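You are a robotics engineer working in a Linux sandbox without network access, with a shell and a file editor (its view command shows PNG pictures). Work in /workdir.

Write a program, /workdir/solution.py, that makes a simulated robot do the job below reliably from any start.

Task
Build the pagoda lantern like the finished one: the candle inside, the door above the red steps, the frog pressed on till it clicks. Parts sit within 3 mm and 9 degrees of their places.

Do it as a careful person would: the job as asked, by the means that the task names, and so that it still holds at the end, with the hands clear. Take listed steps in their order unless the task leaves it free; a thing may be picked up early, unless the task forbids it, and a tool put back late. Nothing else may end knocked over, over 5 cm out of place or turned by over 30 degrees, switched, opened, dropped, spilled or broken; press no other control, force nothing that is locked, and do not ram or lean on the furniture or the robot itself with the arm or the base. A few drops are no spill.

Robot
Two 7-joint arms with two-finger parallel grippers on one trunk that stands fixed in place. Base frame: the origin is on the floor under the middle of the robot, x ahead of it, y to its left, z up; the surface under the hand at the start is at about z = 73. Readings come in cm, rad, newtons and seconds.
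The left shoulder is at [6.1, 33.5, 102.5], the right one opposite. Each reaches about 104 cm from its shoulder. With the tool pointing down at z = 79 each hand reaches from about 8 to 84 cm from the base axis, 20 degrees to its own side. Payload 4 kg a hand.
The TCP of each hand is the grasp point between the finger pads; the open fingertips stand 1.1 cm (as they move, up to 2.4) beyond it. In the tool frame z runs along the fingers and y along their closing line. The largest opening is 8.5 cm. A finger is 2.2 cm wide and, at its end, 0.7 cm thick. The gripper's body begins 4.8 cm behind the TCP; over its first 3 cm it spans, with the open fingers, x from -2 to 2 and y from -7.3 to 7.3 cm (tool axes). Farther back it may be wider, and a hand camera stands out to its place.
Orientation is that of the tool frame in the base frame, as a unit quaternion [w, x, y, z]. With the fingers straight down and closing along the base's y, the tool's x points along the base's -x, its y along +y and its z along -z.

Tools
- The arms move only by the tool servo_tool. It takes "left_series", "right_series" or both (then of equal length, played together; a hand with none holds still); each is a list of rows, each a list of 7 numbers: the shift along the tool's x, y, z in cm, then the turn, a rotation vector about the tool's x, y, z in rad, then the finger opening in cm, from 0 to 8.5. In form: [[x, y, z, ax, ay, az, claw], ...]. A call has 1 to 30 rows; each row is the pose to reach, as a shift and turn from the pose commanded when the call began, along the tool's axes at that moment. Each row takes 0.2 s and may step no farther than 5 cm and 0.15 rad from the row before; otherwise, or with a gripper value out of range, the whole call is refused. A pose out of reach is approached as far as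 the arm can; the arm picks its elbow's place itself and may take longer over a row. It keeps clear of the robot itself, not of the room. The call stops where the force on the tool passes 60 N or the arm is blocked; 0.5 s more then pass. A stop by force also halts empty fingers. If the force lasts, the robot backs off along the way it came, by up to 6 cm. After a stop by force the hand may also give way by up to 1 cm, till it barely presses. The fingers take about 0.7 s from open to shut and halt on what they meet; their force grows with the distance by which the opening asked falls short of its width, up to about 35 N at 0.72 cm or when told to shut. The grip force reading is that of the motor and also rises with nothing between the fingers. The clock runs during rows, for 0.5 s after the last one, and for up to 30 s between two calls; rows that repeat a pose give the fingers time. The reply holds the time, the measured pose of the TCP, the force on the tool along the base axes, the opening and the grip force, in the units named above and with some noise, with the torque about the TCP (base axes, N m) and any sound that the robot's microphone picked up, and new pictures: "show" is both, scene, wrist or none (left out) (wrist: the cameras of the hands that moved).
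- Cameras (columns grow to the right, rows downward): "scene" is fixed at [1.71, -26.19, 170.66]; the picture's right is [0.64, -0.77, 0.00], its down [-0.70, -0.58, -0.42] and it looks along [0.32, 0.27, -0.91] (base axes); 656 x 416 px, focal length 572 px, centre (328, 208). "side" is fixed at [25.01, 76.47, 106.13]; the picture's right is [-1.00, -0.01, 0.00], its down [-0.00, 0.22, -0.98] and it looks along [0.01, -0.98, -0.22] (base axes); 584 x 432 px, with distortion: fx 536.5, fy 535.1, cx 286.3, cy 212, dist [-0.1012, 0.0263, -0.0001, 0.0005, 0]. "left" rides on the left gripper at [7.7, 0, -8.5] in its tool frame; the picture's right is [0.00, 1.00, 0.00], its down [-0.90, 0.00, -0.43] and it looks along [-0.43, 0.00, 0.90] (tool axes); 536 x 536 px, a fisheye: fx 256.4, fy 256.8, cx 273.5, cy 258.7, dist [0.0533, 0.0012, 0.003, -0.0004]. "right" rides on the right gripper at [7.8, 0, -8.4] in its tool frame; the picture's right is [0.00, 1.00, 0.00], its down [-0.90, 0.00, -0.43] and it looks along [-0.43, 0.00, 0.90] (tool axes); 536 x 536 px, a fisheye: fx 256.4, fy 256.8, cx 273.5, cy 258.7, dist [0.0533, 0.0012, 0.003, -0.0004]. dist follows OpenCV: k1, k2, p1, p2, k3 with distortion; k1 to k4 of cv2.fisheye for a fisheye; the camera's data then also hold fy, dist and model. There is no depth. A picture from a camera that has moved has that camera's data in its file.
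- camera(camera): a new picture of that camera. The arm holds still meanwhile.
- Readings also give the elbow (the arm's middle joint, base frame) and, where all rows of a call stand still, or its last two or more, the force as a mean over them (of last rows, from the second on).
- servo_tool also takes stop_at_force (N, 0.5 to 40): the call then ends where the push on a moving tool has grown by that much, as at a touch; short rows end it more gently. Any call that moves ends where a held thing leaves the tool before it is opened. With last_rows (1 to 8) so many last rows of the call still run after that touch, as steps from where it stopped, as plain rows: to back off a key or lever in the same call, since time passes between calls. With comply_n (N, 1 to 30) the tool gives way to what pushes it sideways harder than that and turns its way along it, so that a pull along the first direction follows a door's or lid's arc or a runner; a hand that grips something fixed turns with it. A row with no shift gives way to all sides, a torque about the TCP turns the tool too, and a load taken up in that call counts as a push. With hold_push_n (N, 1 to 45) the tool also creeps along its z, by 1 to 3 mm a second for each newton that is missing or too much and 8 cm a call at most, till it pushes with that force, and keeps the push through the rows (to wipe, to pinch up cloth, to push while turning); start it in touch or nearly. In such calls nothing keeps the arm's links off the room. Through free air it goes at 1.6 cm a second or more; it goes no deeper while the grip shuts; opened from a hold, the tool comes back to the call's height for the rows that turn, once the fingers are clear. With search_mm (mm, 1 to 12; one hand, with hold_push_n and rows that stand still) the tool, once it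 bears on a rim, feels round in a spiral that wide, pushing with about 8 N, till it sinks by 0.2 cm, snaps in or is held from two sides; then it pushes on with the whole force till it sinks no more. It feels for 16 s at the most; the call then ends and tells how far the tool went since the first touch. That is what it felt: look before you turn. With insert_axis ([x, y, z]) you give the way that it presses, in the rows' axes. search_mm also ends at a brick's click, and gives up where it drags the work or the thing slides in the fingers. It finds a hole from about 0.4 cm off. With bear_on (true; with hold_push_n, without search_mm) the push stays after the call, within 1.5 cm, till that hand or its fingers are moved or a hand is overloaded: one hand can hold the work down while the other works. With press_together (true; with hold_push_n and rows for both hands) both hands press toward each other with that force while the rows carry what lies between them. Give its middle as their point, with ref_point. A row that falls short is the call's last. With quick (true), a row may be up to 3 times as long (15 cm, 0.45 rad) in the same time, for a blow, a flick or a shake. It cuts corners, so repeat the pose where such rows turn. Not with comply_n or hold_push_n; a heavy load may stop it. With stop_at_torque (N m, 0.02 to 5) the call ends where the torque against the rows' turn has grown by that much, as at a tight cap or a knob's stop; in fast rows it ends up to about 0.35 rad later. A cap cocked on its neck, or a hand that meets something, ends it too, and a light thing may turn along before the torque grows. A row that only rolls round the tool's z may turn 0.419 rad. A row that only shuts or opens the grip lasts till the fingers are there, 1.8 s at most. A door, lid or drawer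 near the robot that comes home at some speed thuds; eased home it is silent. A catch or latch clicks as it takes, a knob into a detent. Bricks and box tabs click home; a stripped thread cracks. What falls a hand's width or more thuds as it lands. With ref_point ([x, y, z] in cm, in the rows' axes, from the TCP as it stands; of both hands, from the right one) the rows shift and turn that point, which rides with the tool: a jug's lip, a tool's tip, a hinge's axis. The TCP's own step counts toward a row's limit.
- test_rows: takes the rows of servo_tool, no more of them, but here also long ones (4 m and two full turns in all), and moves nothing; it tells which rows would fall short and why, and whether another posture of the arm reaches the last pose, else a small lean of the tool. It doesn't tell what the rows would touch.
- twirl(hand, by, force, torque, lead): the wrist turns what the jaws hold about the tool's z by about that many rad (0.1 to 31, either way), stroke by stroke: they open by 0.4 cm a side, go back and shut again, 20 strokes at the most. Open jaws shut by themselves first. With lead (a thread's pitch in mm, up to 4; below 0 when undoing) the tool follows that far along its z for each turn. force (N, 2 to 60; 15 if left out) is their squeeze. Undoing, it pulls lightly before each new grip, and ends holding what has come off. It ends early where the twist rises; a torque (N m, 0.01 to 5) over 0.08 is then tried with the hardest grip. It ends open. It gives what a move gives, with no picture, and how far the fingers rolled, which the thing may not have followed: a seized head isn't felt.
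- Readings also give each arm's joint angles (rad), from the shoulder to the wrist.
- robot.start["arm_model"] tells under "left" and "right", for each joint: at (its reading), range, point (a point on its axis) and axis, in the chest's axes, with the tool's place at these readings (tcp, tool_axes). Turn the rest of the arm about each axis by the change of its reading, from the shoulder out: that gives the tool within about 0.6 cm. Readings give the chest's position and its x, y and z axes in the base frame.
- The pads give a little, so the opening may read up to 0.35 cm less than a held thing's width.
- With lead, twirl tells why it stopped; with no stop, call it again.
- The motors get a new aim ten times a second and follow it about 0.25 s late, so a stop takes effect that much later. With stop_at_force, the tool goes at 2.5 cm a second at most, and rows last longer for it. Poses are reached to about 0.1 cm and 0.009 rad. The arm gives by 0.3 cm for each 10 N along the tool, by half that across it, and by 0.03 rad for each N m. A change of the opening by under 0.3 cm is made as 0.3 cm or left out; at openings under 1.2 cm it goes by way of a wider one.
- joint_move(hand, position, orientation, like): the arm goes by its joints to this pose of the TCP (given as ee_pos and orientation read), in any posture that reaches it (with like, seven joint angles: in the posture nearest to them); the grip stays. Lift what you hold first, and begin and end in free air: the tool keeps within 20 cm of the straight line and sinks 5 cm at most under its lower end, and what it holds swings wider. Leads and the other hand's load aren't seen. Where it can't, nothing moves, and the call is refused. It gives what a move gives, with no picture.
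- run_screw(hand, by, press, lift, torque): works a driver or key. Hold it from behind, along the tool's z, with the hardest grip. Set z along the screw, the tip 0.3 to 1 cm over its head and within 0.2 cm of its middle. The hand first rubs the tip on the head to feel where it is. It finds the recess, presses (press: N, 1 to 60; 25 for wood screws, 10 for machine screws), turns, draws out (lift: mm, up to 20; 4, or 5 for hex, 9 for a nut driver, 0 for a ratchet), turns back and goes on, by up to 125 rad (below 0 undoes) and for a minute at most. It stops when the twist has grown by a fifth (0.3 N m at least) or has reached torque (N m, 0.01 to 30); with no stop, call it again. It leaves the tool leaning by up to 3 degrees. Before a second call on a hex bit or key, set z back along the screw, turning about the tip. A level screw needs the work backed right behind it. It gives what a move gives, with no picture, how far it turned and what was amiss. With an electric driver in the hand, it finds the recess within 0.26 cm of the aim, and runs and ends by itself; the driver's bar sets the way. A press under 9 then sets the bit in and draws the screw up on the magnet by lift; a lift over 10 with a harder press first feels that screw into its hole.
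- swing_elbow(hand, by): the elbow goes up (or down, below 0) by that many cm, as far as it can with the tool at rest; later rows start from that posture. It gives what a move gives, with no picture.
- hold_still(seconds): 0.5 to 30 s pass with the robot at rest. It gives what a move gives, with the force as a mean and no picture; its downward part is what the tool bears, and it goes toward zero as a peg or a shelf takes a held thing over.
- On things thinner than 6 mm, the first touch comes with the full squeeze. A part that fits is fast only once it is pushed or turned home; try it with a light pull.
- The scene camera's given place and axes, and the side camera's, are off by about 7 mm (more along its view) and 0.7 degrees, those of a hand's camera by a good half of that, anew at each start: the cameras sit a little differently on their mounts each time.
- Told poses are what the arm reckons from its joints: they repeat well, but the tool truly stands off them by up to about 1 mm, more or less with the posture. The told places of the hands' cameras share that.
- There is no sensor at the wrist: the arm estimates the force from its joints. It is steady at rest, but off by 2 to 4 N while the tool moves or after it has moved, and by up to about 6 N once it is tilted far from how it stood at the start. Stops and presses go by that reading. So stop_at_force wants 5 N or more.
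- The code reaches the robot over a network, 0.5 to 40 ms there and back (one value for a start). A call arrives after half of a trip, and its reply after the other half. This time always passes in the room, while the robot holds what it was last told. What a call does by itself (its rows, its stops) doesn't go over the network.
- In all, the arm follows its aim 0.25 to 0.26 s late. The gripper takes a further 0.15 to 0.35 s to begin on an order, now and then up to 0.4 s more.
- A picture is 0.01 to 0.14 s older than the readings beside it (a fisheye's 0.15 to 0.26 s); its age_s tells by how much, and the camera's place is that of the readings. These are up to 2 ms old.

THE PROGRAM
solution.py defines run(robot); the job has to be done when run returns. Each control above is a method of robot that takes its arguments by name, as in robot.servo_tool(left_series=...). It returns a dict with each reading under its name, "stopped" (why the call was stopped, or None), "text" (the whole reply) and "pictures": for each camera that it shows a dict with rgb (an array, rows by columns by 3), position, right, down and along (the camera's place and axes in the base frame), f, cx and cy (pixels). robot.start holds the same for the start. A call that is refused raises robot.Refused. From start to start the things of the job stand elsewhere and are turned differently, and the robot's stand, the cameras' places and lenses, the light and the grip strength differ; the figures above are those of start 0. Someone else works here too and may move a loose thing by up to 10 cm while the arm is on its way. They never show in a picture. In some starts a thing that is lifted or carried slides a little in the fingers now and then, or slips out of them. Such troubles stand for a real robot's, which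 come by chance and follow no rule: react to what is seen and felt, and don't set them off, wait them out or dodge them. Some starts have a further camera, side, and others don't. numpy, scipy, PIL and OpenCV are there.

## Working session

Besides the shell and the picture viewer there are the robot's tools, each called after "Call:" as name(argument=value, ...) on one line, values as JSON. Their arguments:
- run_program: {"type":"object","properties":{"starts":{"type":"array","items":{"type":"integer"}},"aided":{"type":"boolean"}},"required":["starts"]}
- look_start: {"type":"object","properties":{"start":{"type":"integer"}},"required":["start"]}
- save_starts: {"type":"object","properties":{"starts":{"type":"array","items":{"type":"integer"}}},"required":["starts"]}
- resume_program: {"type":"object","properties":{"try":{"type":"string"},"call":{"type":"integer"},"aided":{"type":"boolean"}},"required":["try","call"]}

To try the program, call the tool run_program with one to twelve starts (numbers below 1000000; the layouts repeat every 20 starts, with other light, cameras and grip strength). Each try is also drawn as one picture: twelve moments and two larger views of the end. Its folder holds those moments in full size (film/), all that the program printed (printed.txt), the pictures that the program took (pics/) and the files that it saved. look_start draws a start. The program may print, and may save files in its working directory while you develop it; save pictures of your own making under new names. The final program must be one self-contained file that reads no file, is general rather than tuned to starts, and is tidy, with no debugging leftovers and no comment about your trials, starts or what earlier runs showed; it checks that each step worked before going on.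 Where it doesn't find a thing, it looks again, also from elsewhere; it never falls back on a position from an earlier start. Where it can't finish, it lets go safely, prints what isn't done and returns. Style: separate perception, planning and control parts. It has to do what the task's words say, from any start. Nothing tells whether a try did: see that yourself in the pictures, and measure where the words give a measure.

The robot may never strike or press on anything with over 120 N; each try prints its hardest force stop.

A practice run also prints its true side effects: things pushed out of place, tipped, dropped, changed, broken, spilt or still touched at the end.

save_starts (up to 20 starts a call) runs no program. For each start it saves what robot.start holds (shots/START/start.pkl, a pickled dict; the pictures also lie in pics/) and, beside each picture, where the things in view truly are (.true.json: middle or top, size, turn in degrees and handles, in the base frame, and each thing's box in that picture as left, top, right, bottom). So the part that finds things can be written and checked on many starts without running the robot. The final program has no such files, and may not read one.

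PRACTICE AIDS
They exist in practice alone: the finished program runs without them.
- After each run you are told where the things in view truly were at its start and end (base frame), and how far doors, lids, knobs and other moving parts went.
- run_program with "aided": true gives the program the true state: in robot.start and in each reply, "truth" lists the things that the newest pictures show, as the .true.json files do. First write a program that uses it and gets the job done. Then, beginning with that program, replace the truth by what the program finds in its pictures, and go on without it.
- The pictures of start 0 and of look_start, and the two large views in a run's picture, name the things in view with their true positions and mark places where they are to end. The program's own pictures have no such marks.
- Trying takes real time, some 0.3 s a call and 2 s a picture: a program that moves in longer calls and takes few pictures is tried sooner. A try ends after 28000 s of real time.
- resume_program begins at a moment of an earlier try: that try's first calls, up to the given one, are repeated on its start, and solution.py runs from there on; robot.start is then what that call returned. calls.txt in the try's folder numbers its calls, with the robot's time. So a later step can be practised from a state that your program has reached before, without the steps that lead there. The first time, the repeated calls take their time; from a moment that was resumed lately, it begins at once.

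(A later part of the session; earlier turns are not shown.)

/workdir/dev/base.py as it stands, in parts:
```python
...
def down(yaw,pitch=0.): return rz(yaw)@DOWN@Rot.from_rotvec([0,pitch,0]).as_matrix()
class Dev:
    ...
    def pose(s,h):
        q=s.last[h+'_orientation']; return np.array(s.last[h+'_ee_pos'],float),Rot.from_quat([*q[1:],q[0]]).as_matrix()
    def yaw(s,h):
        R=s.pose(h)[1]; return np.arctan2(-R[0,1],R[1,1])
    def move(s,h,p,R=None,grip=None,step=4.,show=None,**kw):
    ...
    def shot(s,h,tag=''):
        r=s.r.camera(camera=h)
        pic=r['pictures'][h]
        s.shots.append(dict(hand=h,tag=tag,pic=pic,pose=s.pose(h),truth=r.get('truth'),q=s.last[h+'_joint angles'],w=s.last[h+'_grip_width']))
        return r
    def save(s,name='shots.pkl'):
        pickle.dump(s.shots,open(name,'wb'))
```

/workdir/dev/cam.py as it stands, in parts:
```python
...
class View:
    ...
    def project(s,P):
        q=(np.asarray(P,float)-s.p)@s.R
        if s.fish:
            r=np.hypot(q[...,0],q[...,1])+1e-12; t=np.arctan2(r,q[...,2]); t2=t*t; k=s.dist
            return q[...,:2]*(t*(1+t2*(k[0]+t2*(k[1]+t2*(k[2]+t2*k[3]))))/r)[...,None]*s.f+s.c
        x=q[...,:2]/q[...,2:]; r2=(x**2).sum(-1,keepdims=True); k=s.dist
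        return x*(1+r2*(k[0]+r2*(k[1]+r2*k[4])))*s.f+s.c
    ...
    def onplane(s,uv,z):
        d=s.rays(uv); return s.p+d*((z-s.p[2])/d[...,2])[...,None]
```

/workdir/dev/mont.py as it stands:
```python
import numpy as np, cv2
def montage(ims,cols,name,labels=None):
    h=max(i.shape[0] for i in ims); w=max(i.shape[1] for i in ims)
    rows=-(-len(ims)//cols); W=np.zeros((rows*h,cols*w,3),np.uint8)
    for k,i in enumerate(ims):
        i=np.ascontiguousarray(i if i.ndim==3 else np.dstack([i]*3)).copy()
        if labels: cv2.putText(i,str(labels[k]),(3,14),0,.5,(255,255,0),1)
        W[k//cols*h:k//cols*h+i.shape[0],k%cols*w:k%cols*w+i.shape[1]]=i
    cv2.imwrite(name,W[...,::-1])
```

```bash
cd /workdir; cat > solution.py <<'E'
import sys; sys.path.insert(0,'/workdir/dev')
from base import *
def ext(w): return 1.1+np.sqrt(5.75**2-(w/2-.55)**2)-4.4
P=[('lantern column',4.2,1.5,2.7,1.),('lantern floor',5.8,.4,7.1,1.1),('red candle',3.1,1.0,9.4,.7),('lantern chamber',5.4,2.0,9.4,.7),('large lantern roof',4.0,2.45,14.9,1.),('upper lantern storey',3.2,.6,18.4,1.),('small lantern roof',2.8,2.15,21.4,1.),('frog finial',3.4,.2,24.6,1.)]
def run(robot):
    d=Dev(robot); h='right'
    T0={t['name']:t for t in robot.start['truth']}
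    rad=np.radians
    d.move('left',[*d.pose('left')[0][:2],110],down(0))
    d.move('left',[35,50,110],down(rad(60)))
    d.move('right',[*d.pose('right')[0][:2],110],down(0))
    def truth(name):
        for t in d.last['truth']:
            if t['name']==name: return t
    def brief(name):
        t=truth(name); return t and (t['centre'],t['yaw'],t['tilt'],t['foot_top_z'])
    def go(p,y,**k):
        y0=np.degrees(d.yaw(h)); y0=(y0+290)%360-290
        p0=d.pose(h)[0]; n=int(abs(y-y0)//120)+1
        for i in range(1,n+1): d.move(h,p0+(np.array(p)-p0)*i/n,down(rad(y0+(y-y0)*i/n)),**k)
    below='lantern plinth'; B=T0[below]
    for name,w,tip,foot,peg in P:
        t=truth(name) or T0[name]; c=t['centre']
        py=(B['yaw']+80)%90-80
        y=(t['yaw']+80)%90-80
        if name in('lantern chamber','frog finial'):
            dl=B['yaw']-t['yaw']; y=(py-dl+260)%360-260
        go([c[0],c[1],106],y,grip=min(8.5,w+2))
        go([c[0],c[1],84],y); d.shot(h,'pre '+name)
        z=73+tip+ext(w)
        go([c[0],c[1],z+1],y)
        go([c[0],c[1],z],y,stop_at_force=6)
        d.last=robot.servo_tool(**{h+'_series':[[0,0,0,0,0,0,w-.8]]}); d.open[h]=w-.8
        print(name,'grip',d.last[h+'_grip_width'],d.last[h+'_grip_force'],d.pose(h)[0][2]-z); d.shot(h,'grip '+name)
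        zt=z+foot
        go([c[0],c[1],max(zt+5,z+8)],y)
        b=truth(below)['centre']
        go([b[0]-6*np.cos(rad(py)),b[1]-6*np.sin(rad(py)),max(zt+5,z+8)],py); d.shot(h,'look '+name)
        go([b[0],b[1],zt+4],py); d.shot(h,'hover '+name)
        f=np.array([np.cos(rad(py)),np.sin(rad(py))])
        for o in (-.45,-.3,-.2,.45,.3,.2,.1,-.1,0):
            if name=='frog finial' and o not in(-.3,.3,0): continue
            t=truth(name); e=np.array(t['centre'][:2])-d.pose(h)[0][:2]
            q=np.array(b[:2])+o*f
            go([*q,zt+peg+1.],py); go([*q,zt+peg+1.],py)
            go([*q,zt-.8],py,stop_at_force=5,step=.25)
            print('  off',o,'dz %.2f'%(d.pose(h)[0][2]-zt),d.last[h+'_ft_force'],bool(d.last['stopped']),brief(name),brief(below))
        if name=='frog finial':
            for F in (10,20,30,40):
                d.last=robot.servo_tool(right_series=[[0,0,.1*k,0,0,0,w-.8] for k in range(1,16)],stop_at_force=F)
                print(F,d.pose(h)[0][2]-zt,d.last[h+'_ft_force'],d.last['stopped'],brief(name),{k:v for k,v in d.last.items() if not k.startswith(('left','right','chest','pictures','truth','text','stopped'))})
        d.shot(h,'seated '+name)
        d.last=robot.servo_tool(**{h+'_series':[[0,0,0,0,0,0,min(8.5,w+2)]]}); d.open[h]=min(8.5,w+2)
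        go([b[0],b[1],zt+6],py); d.shot(h,'after '+name)
        print('  placed',brief(name))
        go([b[0],b[1],106],py)
        if name!='red candle': below=name
    go([45,-25,100],-90)
    for y in (-90,0):
        go([35,-50,95],y,grip=8.5); r=robot.camera(camera='side'); d.shots.append(dict(hand='side',tag='hand',pic=r['pictures']['side'],pose=d.pose(h),truth=r['truth']))
    d.save()
E

```

```text
(no output)
```

Call:
run_program(starts=[44], aided=true)

```text
start 44: the program ran to its end; ended at 505 s after 350 calls; force stops 0; side effects: none; picture: runs/006_start44/film.png
truly, at the start (base frame, cm): lantern plinth middle [56.4, -3.1, 74.8], turned 2.0 degrees; lantern column middle [49.3, -18.9, 75.7], turned 118.0 degrees; lantern floor middle [34.9, -0.9, 74.5], turned 21.0 degrees; red candle middle [38.4, -28.1, 74.2], turned 96.0 degrees; lantern chamber middle [62.2, -18.8, 76.2], turned -132.0 degrees; large lantern roof middle [49.0, 15.6, 75.3], turned -79.0 degrees; upper lantern storey middle [35.9, 9.0, 75.0], turned -9.0 degrees; small lantern roof middle [52.4, -28.7, 75.1], turned -84.0 degrees; frog finial middle [39.3, -20.8, 74.6], turned 136.0 degrees; finished pagoda lantern middle [62.7, 12.0, 86.9], turned -90.0 degrees; bamboo tray middle [45.0, 39.5, 73.9], turned -90.0 degrees
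truly, at the end (base frame, cm): lantern plinth middle [56.3, -3.1, 74.9], turned 2.0 degrees; lantern column middle [56.2, -3.0, 78.3], turned -178.0 degrees; lantern floor middle [56.2, -3.0, 81.5], turned 92.0 degrees; red candle middle [56.3, -2.9, 83.5], turned 92.0 degrees; lantern chamber middle [56.2, -2.9, 85.5], turned 2.0 degrees; large lantern roof middle [56.2, -3.0, 90.0], turned 2.0 degrees; upper lantern storey middle [56.2, -2.9, 93.3], turned 2.0 degrees; small lantern roof middle [56.3, -2.9, 96.3], turned -88.0 degrees; frog finial middle [56.3, -2.9, 99.1], turned 2.0 degrees; bamboo tray middle [45.0, 39.5, 73.9], turned -90.0 degrees
, 92.3])
  placed ([56.1, -3.0, 93.3], 2.0, 0, [91.2, 95.3])
small lantern roof grip 2.8 42.3 0.06317311675481108
  off -0.45 dz 1.01 [-2.2, 0.7, 0.0] True ([55.7, -3.0, 97.4], -88.0, 0, [95.3, 99.6]) ([56.1, -3.0, 93.3], 2.0, 0, [91.2, 95.3])
  off -0.3 dz -0.10 [0.1, 1.1, -1.1] True ([55.9, -3.0, 96.4], -88.0, 0, [94.2, 98.5]) ([56.0, -3.0, 93.3], 2.0, 0, [91.2, 95.4])
  off -0.2 dz -0.10 [-1.4, -1.0, -1.4] True ([56.0, -3.0, 96.4], -88.0, 0, [94.2, 98.5]) ([56.0, -3.0, 93.3], 2.0, 0, [91.2, 95.3])
  off 0.45 dz 1.01 [-0.1, 0.5, 1.0] True ([56.6, -3.0, 97.4], -88.0, 0, [95.3, 99.6]) ([56.2, -3.0, 93.3], 2.0, 0, [91.2, 95.3])
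  off 0.3 dz -0.06 [-3.0, 0.0, 0.4] True ([56.4, -2.9, 96.4], -89.0, 0, [94.3, 98.5]) ([56.4, -3.0, 93.3], 2.0, 1, [91.2, 95.4])
  off 0.2 dz -0.07 [-2.4, 0.8, 0.1] True ([56.2, -3.0, 96.3], -88.0, 0, [94.2, 98.5]) ([56.2, -3.0, 93.3], 2.0, 0, [91.2, 95.3])
  off 0.1 dz -0.07 [-0.6, 0.1, 0.7] True ([56.2, -3.0, 96.4], -88.0, 0, [94.2, 98.5]) ([56.2, -3.0, 93.3], 2.0, 0, [91.2, 95.3])
  off -0.1 dz -0.06 [-1.2, 0.8, 0.1] True ([56.0, -3.0, 96.3], -88.0, 0, [94.2, 98.5]) ([56.1, -3.0, 93.3], 2.0, 0, [91.2, 95.3])
  off 0 dz -0.08 [-2.1, 1.7, 1.3] True ([56.2, -3.0, 96.4], -88.0, 0, [94.2, 98.5]) ([56.2, -3.0, 93.3], 2.0, 0, [91.2, 95.3])
  placed ([56.2, -3.0, 96.3], -88.0, 0, [94.2, 98.5])
frog finial grip 3.36 42.1 -0.03382640840131046
  off -0.3 dz 0.84 [-2.1, 2.6, 1.0] True ([55.8, -2.9, 100.1], 2.0, 0, [98.4, 101.7]) ([56.2, -3.0, 96.3], -88.0, 0, [94.2, 98.5])
  off 0.3 dz 0.02 [-1.6, 1.5, 0.2] True ([56.4, -3.0, 99.2], 2.0, 0, [97.6, 100.9]) ([56.3, -3.0, 96.4], -88.0, 1, [94.2, 98.5])
  off 0 dz -0.01 [-0.2, 0.7, 0.0] True ([56.2, -3.0, 99.2], 2.0, 0, [97.6, 100.9]) ([56.2, -3.0, 96.3], -88.0, 0, [94.2, 98.5])
10 -0.013826408401314438 [0.1, 0.5, 0.4] stopped in row 9 (right hand): the force on the tool changed by as much as was asked; the commanded pose now lies on the row's line, as far along as the tool got ([56.2, -3.0, 99.2], 2.0, 0, [97.6, 100.9]) {'t': 481.2}
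20 -0.13382640840131899 [-1.1, 0.8, 19.5] None ([56.2, -3.0, 99.1], 2.0, 0, [97.5, 100.7]) {'t': 484.7, 'heard': 'snap'}
30 -1.0838264084013218 [-1.6, 0.2, 25.7] None ([56.2, -2.9, 99.1], 2.0, 0, [97.5, 100.7]) {'t': 488.2}
40 -1.653826408401315 [-4.0, -2.1, 41.1] None ([56.3, -2.8, 99.1], 2.0, 0, [97.5, 100.7]) {'t': 491.7}
short right [ 56.2         -3.         106.13382641] [-0.06       -0.16       -2.86382641]
  placed ([56.3, -2.9, 99.1], 2.0, 0, [97.5, 100.7])
```

```bash
cd /workdir; grep -v "^  off" runs/006_start44/printed.txt | head -14| cut -c1-150; grep "^  off" runs/006_start44/printed.txt | awk '{printf "%s:%s ", $2, $4; if ($2=="0") print ""}';  python3 -c "
import sys; sys.path.insert(0,'dev')
from mont import *; import pickle
S=pickle.load(open('runs/006_start44/shots.pkl','rb'))
A=[s for s in S if s['tag'].startswith('look')]+[s for s in S if s['tag'].startswith('hover')]
montage([cv2.resize(s['pic']['rgb'][130:430,135:415],None,fx=1.5,fy=1.5,interpolation=cv2.INTER_CUBIC) for s in A],4,'pics/m.png')
"
```

```text
lantern column grip 4.2 41.9 0.032852720037141125
  placed ([56.3, -3.0, 78.3], -178.0, 0, [75.6, 81.1])
lantern floor grip 5.76 42.2 0.03214329463921217
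  placed ([56.2, -3.0, 81.5], 92.0, 0, [80.0, 83.0])
red candle grip 3.08 41.7 0.00762417354694378
  placed ([56.2, -3.0, 83.5], 92.0, 0, [82.3, 84.7])
lantern chamber grip 5.36 42.3 -0.002916650389352071
  placed ([56.1, -3.0, 85.5], 2.0, 0, [82.3, 88.8])
large lantern roof grip 4.0 42.2 0.04582890270258133
  placed ([56.1, -3.0, 90.0], 2.0, 0, [87.7, 92.3])
upper lantern storey grip 3.2 42.4 0.05668238995897923
  placed ([56.1, -3.0, 93.3], 2.0, 0, [91.2, 95.3])
small lantern roof grip 2.8 42.3 0.06317311675481108
  placed ([56.2, -3.0, 96.3], -88.0, 0, [94.2, 98.5])
-0.45:1.03 -0.3:0.87 -0.2:-0.06 0.45:1.05 0.3:1.05 0.2:0.81 0.1:0.68 -0.1:-0.05 0:-0.07 
-0.45:1.03 -0.3:0.87 -0.2:-0.06 0.45:1.04 0.3:0.88 0.2:0.60 0.1:-0.07 -0.1:-0.06 0:-0.07 
-0.45:0.63 -0.3:0.62 -0.2:0.59 0.45:0.62 0.3:0.61 0.2:-0.09 0.1:-0.08 -0.1:-0.10 0:-0.09 
-0.45:0.60 -0.3:0.59 -0.2:0.27 0.45:0.19 0.3:-0.09 0.2:-0.10 0.1:-0.11 -0.1:-0.11 0:-0.12 
-0.45:0.96 -0.3:0.95 -0.2:-0.08 0.45:0.92 0.3:-0.14 0.2:-0.16 0.1:-0.17 -0.1:-0.14 0:-0.16 
-0.45:0.97 -0.3:-0.11 -0.2:-0.11 0.45:0.99 0.3:-0.08 0.2:-0.12 0.1:-0.13 -0.1:-0.12 0:-0.11 
-0.45:1.01 -0.3:-0.10 -0.2:-0.10 0.45:1.01 0.3:-0.06 0.2:-0.07 0.1:-0.07 -0.1:-0.06 0:-0.08 
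-0.3:0.84 0.3:0.02 0:-0.01 
```

View /workdir/pics/m.png

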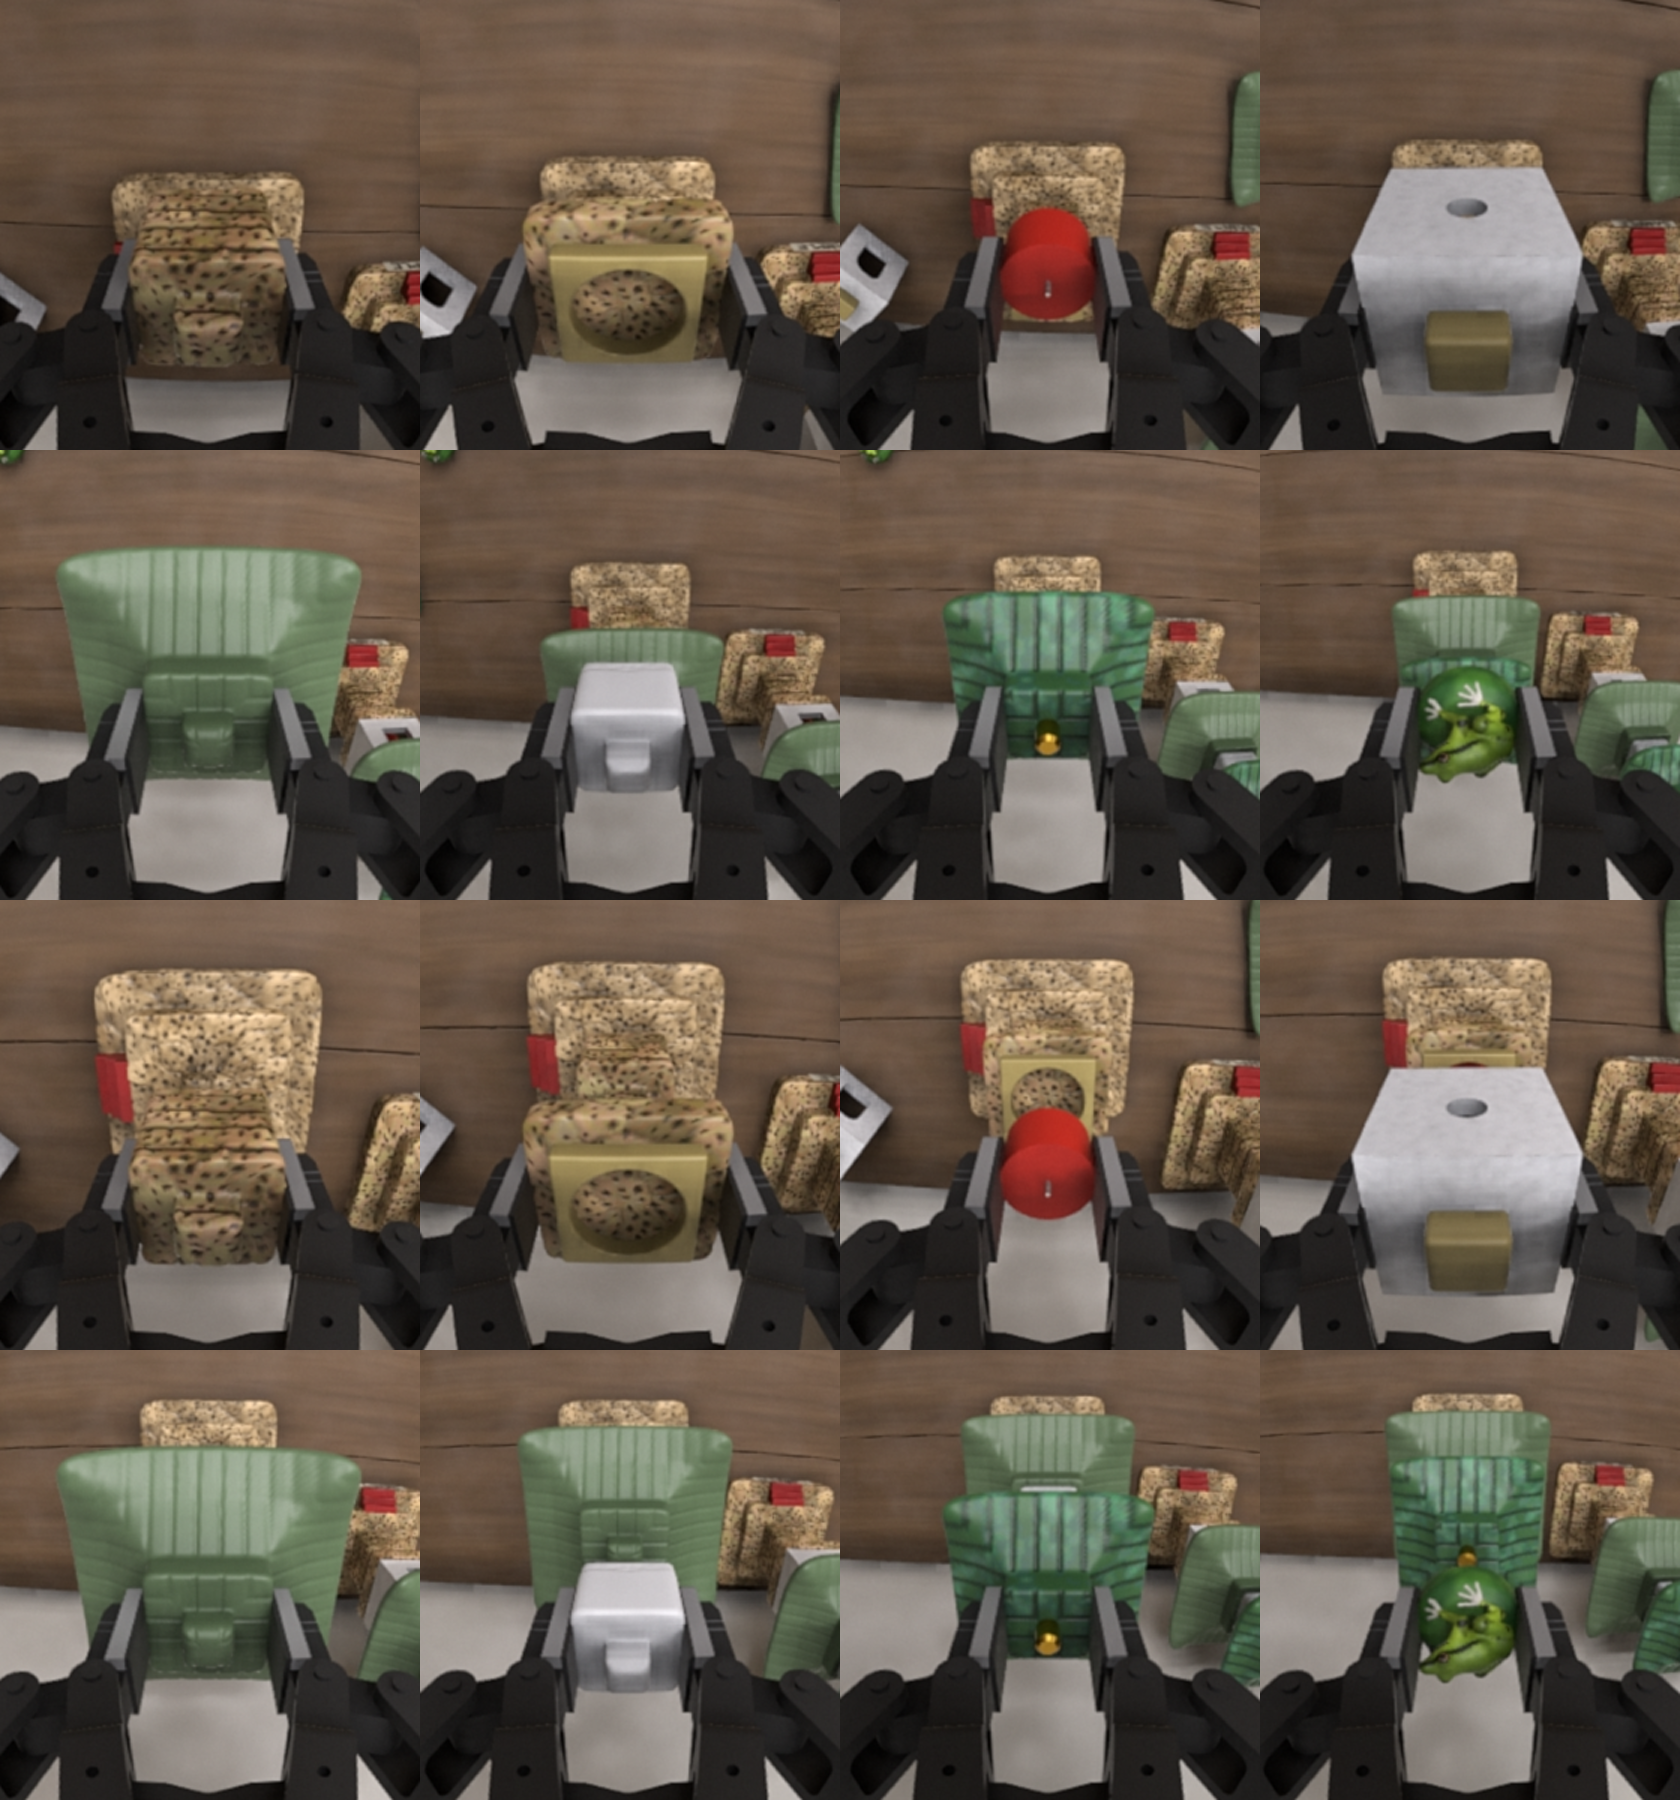

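```bash
cd /workdir; cat > solution.py <<'E'
import sys; sys.path.insert(0,'/workdir/dev')
from base import *
def run(robot):
    d=Dev(robot); rad=np.radians; rng=np.random.default_rng(1); log=[]
    d.move('left',[*d.pose('left')[0][:2],112],down(0))
    d.move('right',[*d.pose('right')[0][:2],112],down(0))
    d.move('left',[30,52,112],down(rad(60)))
    for h,sg in (('right',-1),('left',1)):
        y=0 if h=='right' else 60
        for k in range(36):
            p=np.array([rng.uniform(30,48),sg*rng.uniform(-8,25),rng.uniform(92,106)])
            y=np.clip(y*sg+rng.uniform(-100,130),-10,240)*sg
            pit=rng.choice([0,0,-25,25,50]) if k>15 else 0
            if pit==50: p[0]=36
            q0=d.last[h+'_joint angles']; a=d.pose(h)
            r=d.move(h,p,down(rad(y),rad(pit)))
            log.append(dict(h=h,q0=q0,a=a,goal=(p,down(rad(y),rad(pit))),q1=r[h+'_joint angles'],b=d.pose(h),elbow=r[h+'_elbow'],y=y,pit=pit))
            if k==10:
                d.last=robot.hold_still(seconds=3); print('drift',np.round(np.array(d.last[h+'_joint angles'])-log[-1]['q1'],3))
            if k==15:
                d.last=robot.swing_elbow(hand=h,by=20); print('swing',log[-1]['q1'],d.last[h+'_joint angles'],log[-1]['elbow'],d.last[h+'_elbow'],d.last['text'][:100])
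        d.move(h,[35,sg*25,112],down(rad(y)))
        d.move(h,[35,sg*25,112],down(rad(sg*90)))
        if h=='right':
            for yy,g in ((-90,8.5),(-13,8.5),(-103,3.)):
                d.move(h,[34,-38,85],down(rad(yy)),grip=g); r=robot.camera(camera='side'); d.shots.append(dict(hand='side',tag='hand',pic=r['pictures']['side'],pose=d.pose(h)))
            d.move(h,[34,-38,112])
        d.move(h,[30,sg*52,112],down(rad(sg*60)))
    pickle.dump((robot.start['arm_model'],robot.start['chest position'],log),open('ik.pkl','wb')); d.save()
E

```

```text
(no output)
```

Call:
run_program(starts=[4])

```text
start 4: the program ran to its end; ended at 236 s after 92 calls; force stops 0; side effects: none; picture: runs/007_start4/film.png
truly, at the start (base frame, cm): lantern plinth middle [56.4, -3.1, 74.8], turned 2.0 degrees; lantern column middle [49.3, -18.9, 75.7], turned 118.0 degrees; lantern floor middle [34.9, -0.9, 74.5], turned 21.0 degrees; red candle middle [38.4, -28.1, 74.2], turned 96.0 degrees; lantern chamber middle [62.2, -18.8, 76.2], turned -132.0 degrees; large lantern roof middle [49.0, 15.6, 75.3], turned -79.0 degrees; upper lantern storey middle [35.9, 9.0, 75.0], turned -9.0 degrees; small lantern roof middle [52.4, -28.7, 75.1], turned -84.0 degrees; frog finial middle [39.3, -20.8, 74.6], turned 136.0 degrees; finished pagoda lantern middle [62.7, 12.0, 86.9], turned -90.0 degrees; bamboo tray middle [45.0, 39.5, 73.9], turned -90.0 degrees
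truly, at the end (base frame, cm): lantern plinth middle [56.4, -3.1, 74.8], turned 2.0 degrees; lantern column middle [49.3, -18.9, 75.7], turned 118.0 degrees; lantern floor middle [34.9, -0.9, 74.5], turned 21.0 degrees; red candle middle [38.4, -28.1, 74.2], turned 96.0 degrees; lantern chamber middle [62.2, -18.8, 76.2], turned -132.0 degrees; large lantern roof middle [49.0, 15.6, 75.3], turned -79.0 degrees; upper lantern storey middle [35.9, 9.0, 75.0], turned -9.0 degrees; small lantern roof middle [52.4, -28.7, 75.1], turned -84.0 degrees; frog finial middle [39.3, -20.8, 74.6], turned 136.0 degrees; bamboo tray middle [45.0, 39.5, 73.9], turned -90.0 degrees
drift [ 0.     0.     0.002 -0.002  0.     0.001  0.   ]
swing [1.0, 0.483, 0.079, 1.337, -0.033, 1.323, -1.85] [1.0, 0.482, 0.079, 1.337, -0.033, 1.323, -1.85] [17.0, -16.81, 139.71] [17.0, -16.81, 139.71] t: 53.6
left_ee_pos: [30.16, 52.03, 111.95]
left_orientation: [-0.003, -0.499, 0.866, 0.0]
left_ft_f
drift [0.    0.    0.    0.    0.    0.    0.002]
swing [0.182, 0.391, -0.492, 1.85, 0.218, 0.951, -0.824] [0.398, 0.353, -0.199, 1.859, 0.08, 0.935, -0.684] [21.61, 30.7, 141.5] [19.5, 27.9, 142.01] t: 173.3
left_ee_pos: [39.55, 12.16, 92.5]
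left_orientation: [0.003, 1.0, 0.026, 0.0]
left_ft_force:
```

```bash
cd /workdir; cat > t.py <<'E'
import sys; sys.path.insert(0,'dev')
import pickle, numpy as np
from scipy.spatial.transform import Rotation as Rot
from mont import *; from cam import *
np.set_printoptions(precision=2,suppress=True,linewidth=200)
am,chest,log=pickle.load(open('runs/007_start4/ik.pkl','rb'))
def fk(h,q):
    m=am[h]; R=np.eye(3); t=np.zeros(3); P=[];A=[]
    for a,p,q0,qi in zip(np.array(m['axis']),np.array(m['point']),m['at'],q):
        P.append(R@p+t); A.append(R@a); Q=Rot.from_rotvec(a/np.linalg.norm(a)*(qi-q0)).as_matrix(); t=t+R@(p-Q@p); R=R@Q
    return R@np.array(m['tcp'])+t+chest,R@np.array(m['tool_axes']).T,np.array(P)+chest,np.array(A)
def sim(h,q,a,b,W=np.ones(7),k=0,rest=None):
    q=np.array(q); rv=Rot.from_matrix(a[1].T@b[1]).as_rotvec(); n=int(max(np.linalg.norm(b[0]-a[0])/4,np.linalg.norm(rv)/.14))+1
    for i in list(range(1,n+1))+[n,n]:
        p=a[0]+(b[0]-a[0])*i/n; R=a[1]@Rot.from_rotvec(rv*i/n).as_matrix()
        pp,RR,P,A=fk(h,q); J=np.vstack([np.cross(A,pp-P).T/100,A.T]); e=np.r_[(p-pp)/100,Rot.from_matrix(R@RR.T).as_rotvec()]
        q=q+W*np.linalg.lstsq(J*W,e,rcond=None)[0]
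    return q
for l in log[:36]+log[36::3]:
    q=sim(l['h'],l['q0'],l['a'],l['b'])
    print(l['h'][0],l['goal'][0].round(),round(l['y']),l['pit'],np.array(l['q1']),'err',(q-l['q1'])[[0,2,6]],'el',l['elbow'][2],'miss %.1f'%np.linalg.norm(l['b'][0]-l['goal'][0]))
S=pickle.load(open('runs/007_start4/shots.pkl','rb')); ims=[]
for s in S:
    v=View(s['pic']); p,R=s['pose']; ax=0 if abs(R[:,0]@v.R[:,0])>.7 else 1
    g,z=np.meshgrid(np.arange(-14,14,.05),np.arange(-28,4,.05)); uv=v.project(p+g[...,None]*R[:,ax]+z[...,None]*R[:,2]).astype(np.float32)
    im=cv2.remap(v.rgb,uv[...,0],uv[...,1],cv2.INTER_CUBIC); im=(255*(im/255.)**.7).astype(np.uint8)
    for k in range(0,640,40): im[k,::4]=(255,255,0); im[::4,min(k,559)]=(255,255,0)
    im[560,:]=(255,0,0); im[:,280]=(255,0,0); ims.append(im)
montage(ims,3,'pics/m.png')
E
python3 t.py
```

```text
r [ 39. -23.  94.] -118 0 [-0.4   0.34 -0.86  1.96  0.31  0.98  0.47] err [-0.01 -0.02 -0.01] el 142.4 miss 0.1
r [ 36.  -6. 104.] -112 0 [ 0.08  0.37 -0.93  1.59  0.31  1.33  0.13] err [0. 0. 0.] el 141.9 miss 0.1
r [ 40.   7. 103.] -136 0 [ 0.49  0.64 -0.74  1.18  0.42  1.47 -0.4 ] err [0.   0.01 0.  ] el 136.49 miss 0.1
r [ 36. -18.  96.] -140 0 [-0.21  0.25 -0.81  1.95  0.22  1.03 -0.01] err [-0.01 -0.02 -0.01] el 143.41 miss 0.1
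r [32. -5. 95.] -101 0 [ 0.13  0.44 -0.93  1.83  0.39  1.07  0.17] err [-0.01 -0.02 -0.01] el 140.68 miss 0.0
r [44. -1. 99.] -226 0 [ 0.49  0.51 -0.33  1.41  0.17  1.26 -1.64] err [0.   0.01 0.  ] el 139.4 miss 0.0
r [ 47. -16. 100.] -190 0 [ 0.07  0.41 -0.47  1.55  0.19  1.22 -0.75] err [0.01 0.01 0.01] el 141.09 miss 0.1
r [ 33. -24.  99.] -117 0 [-0.35  0.04 -0.68  2.02  0.03  1.1   0.76] err [-0.04 -0.05 -0.01] el 144.49 miss 0.1
r [ 41. -18. 101.] -228 0 [ 0.02  0.26 -0.49  1.72  0.14  1.19 -1.38] err [0.01 0.01 0.  ] el 143.19 miss 0.1
r [31. -9. 98.] -142 0 [ 0.04  0.25 -0.87  1.88  0.2   1.1  -0.31] err [0.01 0.01 0.  ] el 143.41 miss 0.1
r [ 42. -20. 100.] -102 0 [-0.38  0.35 -0.97  1.74  0.31  1.21  0.7 ] err [0.01 0.01 0.01] el 142.21 miss 0.1
r [45. -9. 99.] -175 0 [ 0.18  0.47 -0.57  1.51  0.27  1.24 -0.7 ] err [-0.01 -0.02 -0.01] el 140.1 miss 0.1
r [ 33. -19. 102.] -240 0 [ 0.11  0.04 -0.38  1.93  0.01  1.17 -1.54] err [-0.02 -0.02 -0.  ] el 144.51 miss 0.1
r [ 33. -18.  95.] -159 0 [ 0.    0.17 -0.55  2.05  0.11  0.94 -0.24] err [0.05 0.06 0.02] el 144.02 miss 0.1
r [ 45. -20. 104.] -167 0 [-0.03  0.3  -0.45  1.55  0.13  1.33 -0.21] err [-0.01 -0.01 -0.  ] el 142.7 miss 0.1
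r [ 35.   8. 101.] -233 0 [ 1.    0.48  0.08  1.34 -0.03  1.32 -1.85] err [-0.23 -0.39 -0.16] el 139.71 miss 0.1
r [36. -1. 95.] -240 50 [ 1.4   0.78  0.3   1.41  0.47  1.54 -2.33] err [-0.   -0.01 -0.  ] el 132.28 miss 0.1
r [36.  3. 99.] -240 50 [ 1.41  0.83  0.31  1.18  0.47  1.71 -2.25] err [-0. -0. -0.] el 130.81 miss 0.0
r [ 38. -11.  92.] -240 -25 [ 0.13  0.4  -0.17  1.91 -0.44  0.99 -1.07] err [0.17 0.23 0.09] el 141.19 miss 0.1
r [ 36. -21. 101.] -196 50 [ 0.77 -0.02 -0.4   2.42  1.11  1.   -2.23] err [ 0.01  0.01 -0.  ] el 144.49 miss 0.1
r [ 44.   1. 104.] -111 25 [ 0.54  0.25 -0.05  1.7  -0.32  0.86  0.79] err [0.15 0.19 0.06] el 143.19 miss 0.1
r [36. -4. 96.] -170 50 [ 1.59  0.23  0.34  2.39  1.49  0.68 -2.4 ] err [0.05 0.06 0.01] el 143.41 miss 0.1
r [33. -5. 92.] -130 -25 [ 0.64  0.66 -0.29  1.47  0.15  1.48 -0.08] err [0.22 0.37 0.18] el 135.8 miss 0.1
r [ 32. -13.  97.] -197 -25 [ 0.35  0.36 -0.06  1.76 -0.26  1.36 -0.61] err [-0. -0. -0.] el 141.89 miss 0.1
r [ 42.  -6. 104.] -240 0 [ 0.7   0.34  0.09  1.46 -0.03  1.35 -1.66] err [ 0.  0. -0.] el 142.09 miss 0.1
r [ 36. -10.  95.] -240 50 [ 1.29  0.63  0.18  1.72  0.59  1.4  -2.45] err [-0.   -0.01 -0.  ] el 136.51 miss 0.0
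r [36. -0. 93.] -199 50 [ 1.45  0.56  0.09  1.95  0.98  1.07 -2.4 ] err [-0. -0. -0.] el 138.19 miss 0.1
r [43.  4. 97.] -196 25 [ 0.91  0.48 -0.18  1.58  0.59  1.06 -1.64] err [0.08 0.12 0.05] el 139.9 miss 0.1
r [ 42.  -7. 100.] -240 25 [ 0.9   0.46 -0.    1.5   0.41  1.37 -2.07] err [-0.01 -0.01 -0.  ] el 140.2 miss 0.1
r [37. -7. 97.] -165 25 [ 0.71  0.11 -0.22  2.12  0.51  0.63 -1.03] err [-0.01 -0.01 -0.  ] el 144.31 miss 0.1
r [36. -1. 96.] -137 50 [ 0.57  0.15 -0.34  2.52  2.77  0.42 -2.87] err [0.12 0.12 0.23] el 144.09 miss 0.0
r [ 47. -18. 103.] -212 -25 [-0.38  0.94 -1.39  1.19  0.49  1.75 -1.39] err [ 3.55  4.37 -2.48] el 128.0 miss 0.1
r [ 41. -22. 102.] -227 -25 [-0.74  0.82 -1.48  1.59  0.38  1.48 -1.57] err [0. 0. 0.] el 131.69 miss 0.1
r [39.  1. 94.] -240 0 [ 0.21  0.71 -1.02  1.56  0.62  1.24 -2.38] err [0.   0.01 0.01] el 134.8 miss 0.1
r [ 36.  -2. 103.] -240 50 [ 0.96  0.73 -0.52  1.31  0.85  1.93 -2.55] err [-0.08 -0.17 -0.06] el 134.0 miss 0.1
r [47. -5. 96.] -240 0 [ 0.2   0.61 -0.66  1.43  0.38  1.23 -1.94] err [-0.06 -0.12 -0.06] el 137.3 miss 0.1
l [32. 16. 95.] 50 0 [-0.2   0.24 -0.9   2.05  0.23  0.95  1.44] err [-0.03 -0.05 -0.02] el 143.49 miss 0.0
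l [37. 23. 95.] 240 0 [ 0.11  0.18 -0.23  2.01  0.05  0.95 -1.4 ] err [-0.02 -0.02 -0.01] el 143.91 miss 0.1
l [ 47.   1. 102.] 240 0 [ 0.48  0.55 -0.3   1.21  0.16  1.41 -1.81] err [0.01 0.02 0.01] el 138.49 miss 0.1
l [45. 13. 97.] 240 0 [ 0.28  0.39 -0.28  1.64  0.12  1.13 -1.64] err [-0.01 -0.02 -0.01] el 141.52 miss 0.1
l [ 44.  12. 104.] 240 0 [ 0.26  0.34 -0.34  1.49  0.11  1.33 -1.65] err [0.02 0.03 0.01] el 142.19 miss 0.0
l [40. 12. 92.] 183 0 [ 0.18  0.39 -0.49  1.85  0.22  0.95 -0.82] err [0.03 0.04 0.02] el 141.5 miss 0.0
l [32. -6. 94.] 148 25 [ 1.19  0.29  0.07  1.98  0.42  0.53 -0.89] err [0.01 0.01 0.01] el 142.81 miss 0.1
l [ 36.  -5. 100.] 96 0 [ 0.81  0.46 -0.12  1.4   0.05  1.29  0.53] err [-0.01 -0.02 -0.01] el 140.2 miss 0.1
l [33.  5. 92.] 143 0 [ 0.9   0.33  0.11  1.89 -0.04  0.92 -0.12] err [0.02 0.02 0.01] el 142.19 miss 0.0
l [36.  3. 94.] 26 50 [ 0.12  0.83 -0.43  1.42 -0.37  1.5   2.31] err [0.12 0.22 0.12] el 131.1 miss 0.1
l [ 32.  13. 101.] -10 25 [ 0.16  0.44 -0.53  1.59  0.01  1.55  2.62] err [-0.   -0.01 -0.  ] el 140.59 miss 0.1
l [ 47.   4. 103.] 86 25 [ 0.36  0.38 -0.02  1.55 -0.46  1.12  1.45] err [0. 0. 0.] el 141.51 miss 0.1
```

View /workdir/pics/m.png

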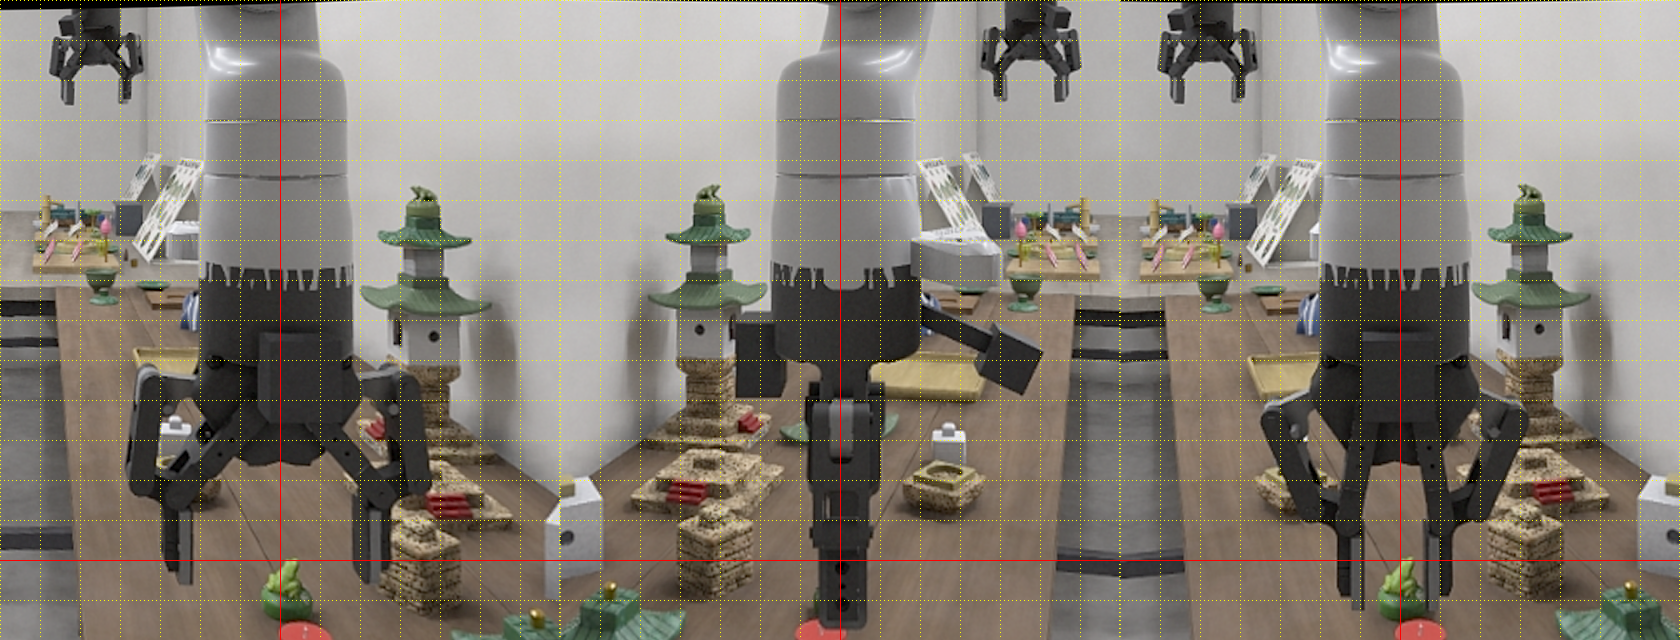

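```bash
cd /workdir; cat > t.py <<'E'
import sys; sys.path.insert(0,'dev')
import pickle, numpy as np
from mont import *; from cam import *
np.set_printoptions(precision=1,suppress=True,linewidth=200)
for s,floor,table in ((5,[(473,211),(600,230)],[(472,113),(452,298)]),(3,[(425,111),(540,94)],[(405,48),(437,235)]),(14,[(470,168),(590,152)],[(433,78),(478,238)])):
    v=View(pickle.load(open(f'shots/{s}/start.pkl','rb'))['pictures']['scene'])
    print(s,v.onplane(floor,0)[:,:2].tolist(),v.onplane(table,73)[:,:2].round(1).tolist())
ims=[]
for s in range(12):
    st=pickle.load(open(f'shots/{s}/start.pkl','rb'))
    ims+=[st['pictures']['left' if s%2 else 'right']['rgb'][20:340,30:506]]
montage(ims,4,'pics/m.png')
E
python3 t.py
```

```text
5 [[65.28225960176256, -47.497119926388926], [66.6523395695843, -97.84606085790398]] [[66.2, -24.4], [20.3, -24.4]]
3 [[71.07550212642896, -56.142768504873615], [70.45351587377294, -102.15681104517157]] [[68.9, -35.4], [24.4, -35.1]]
14 [[74.2992731002348, -63.12160788720787], [74.10999793415453, -115.98562863201273]] [[71.3, -29.9], [27.0, -30.3]]
```

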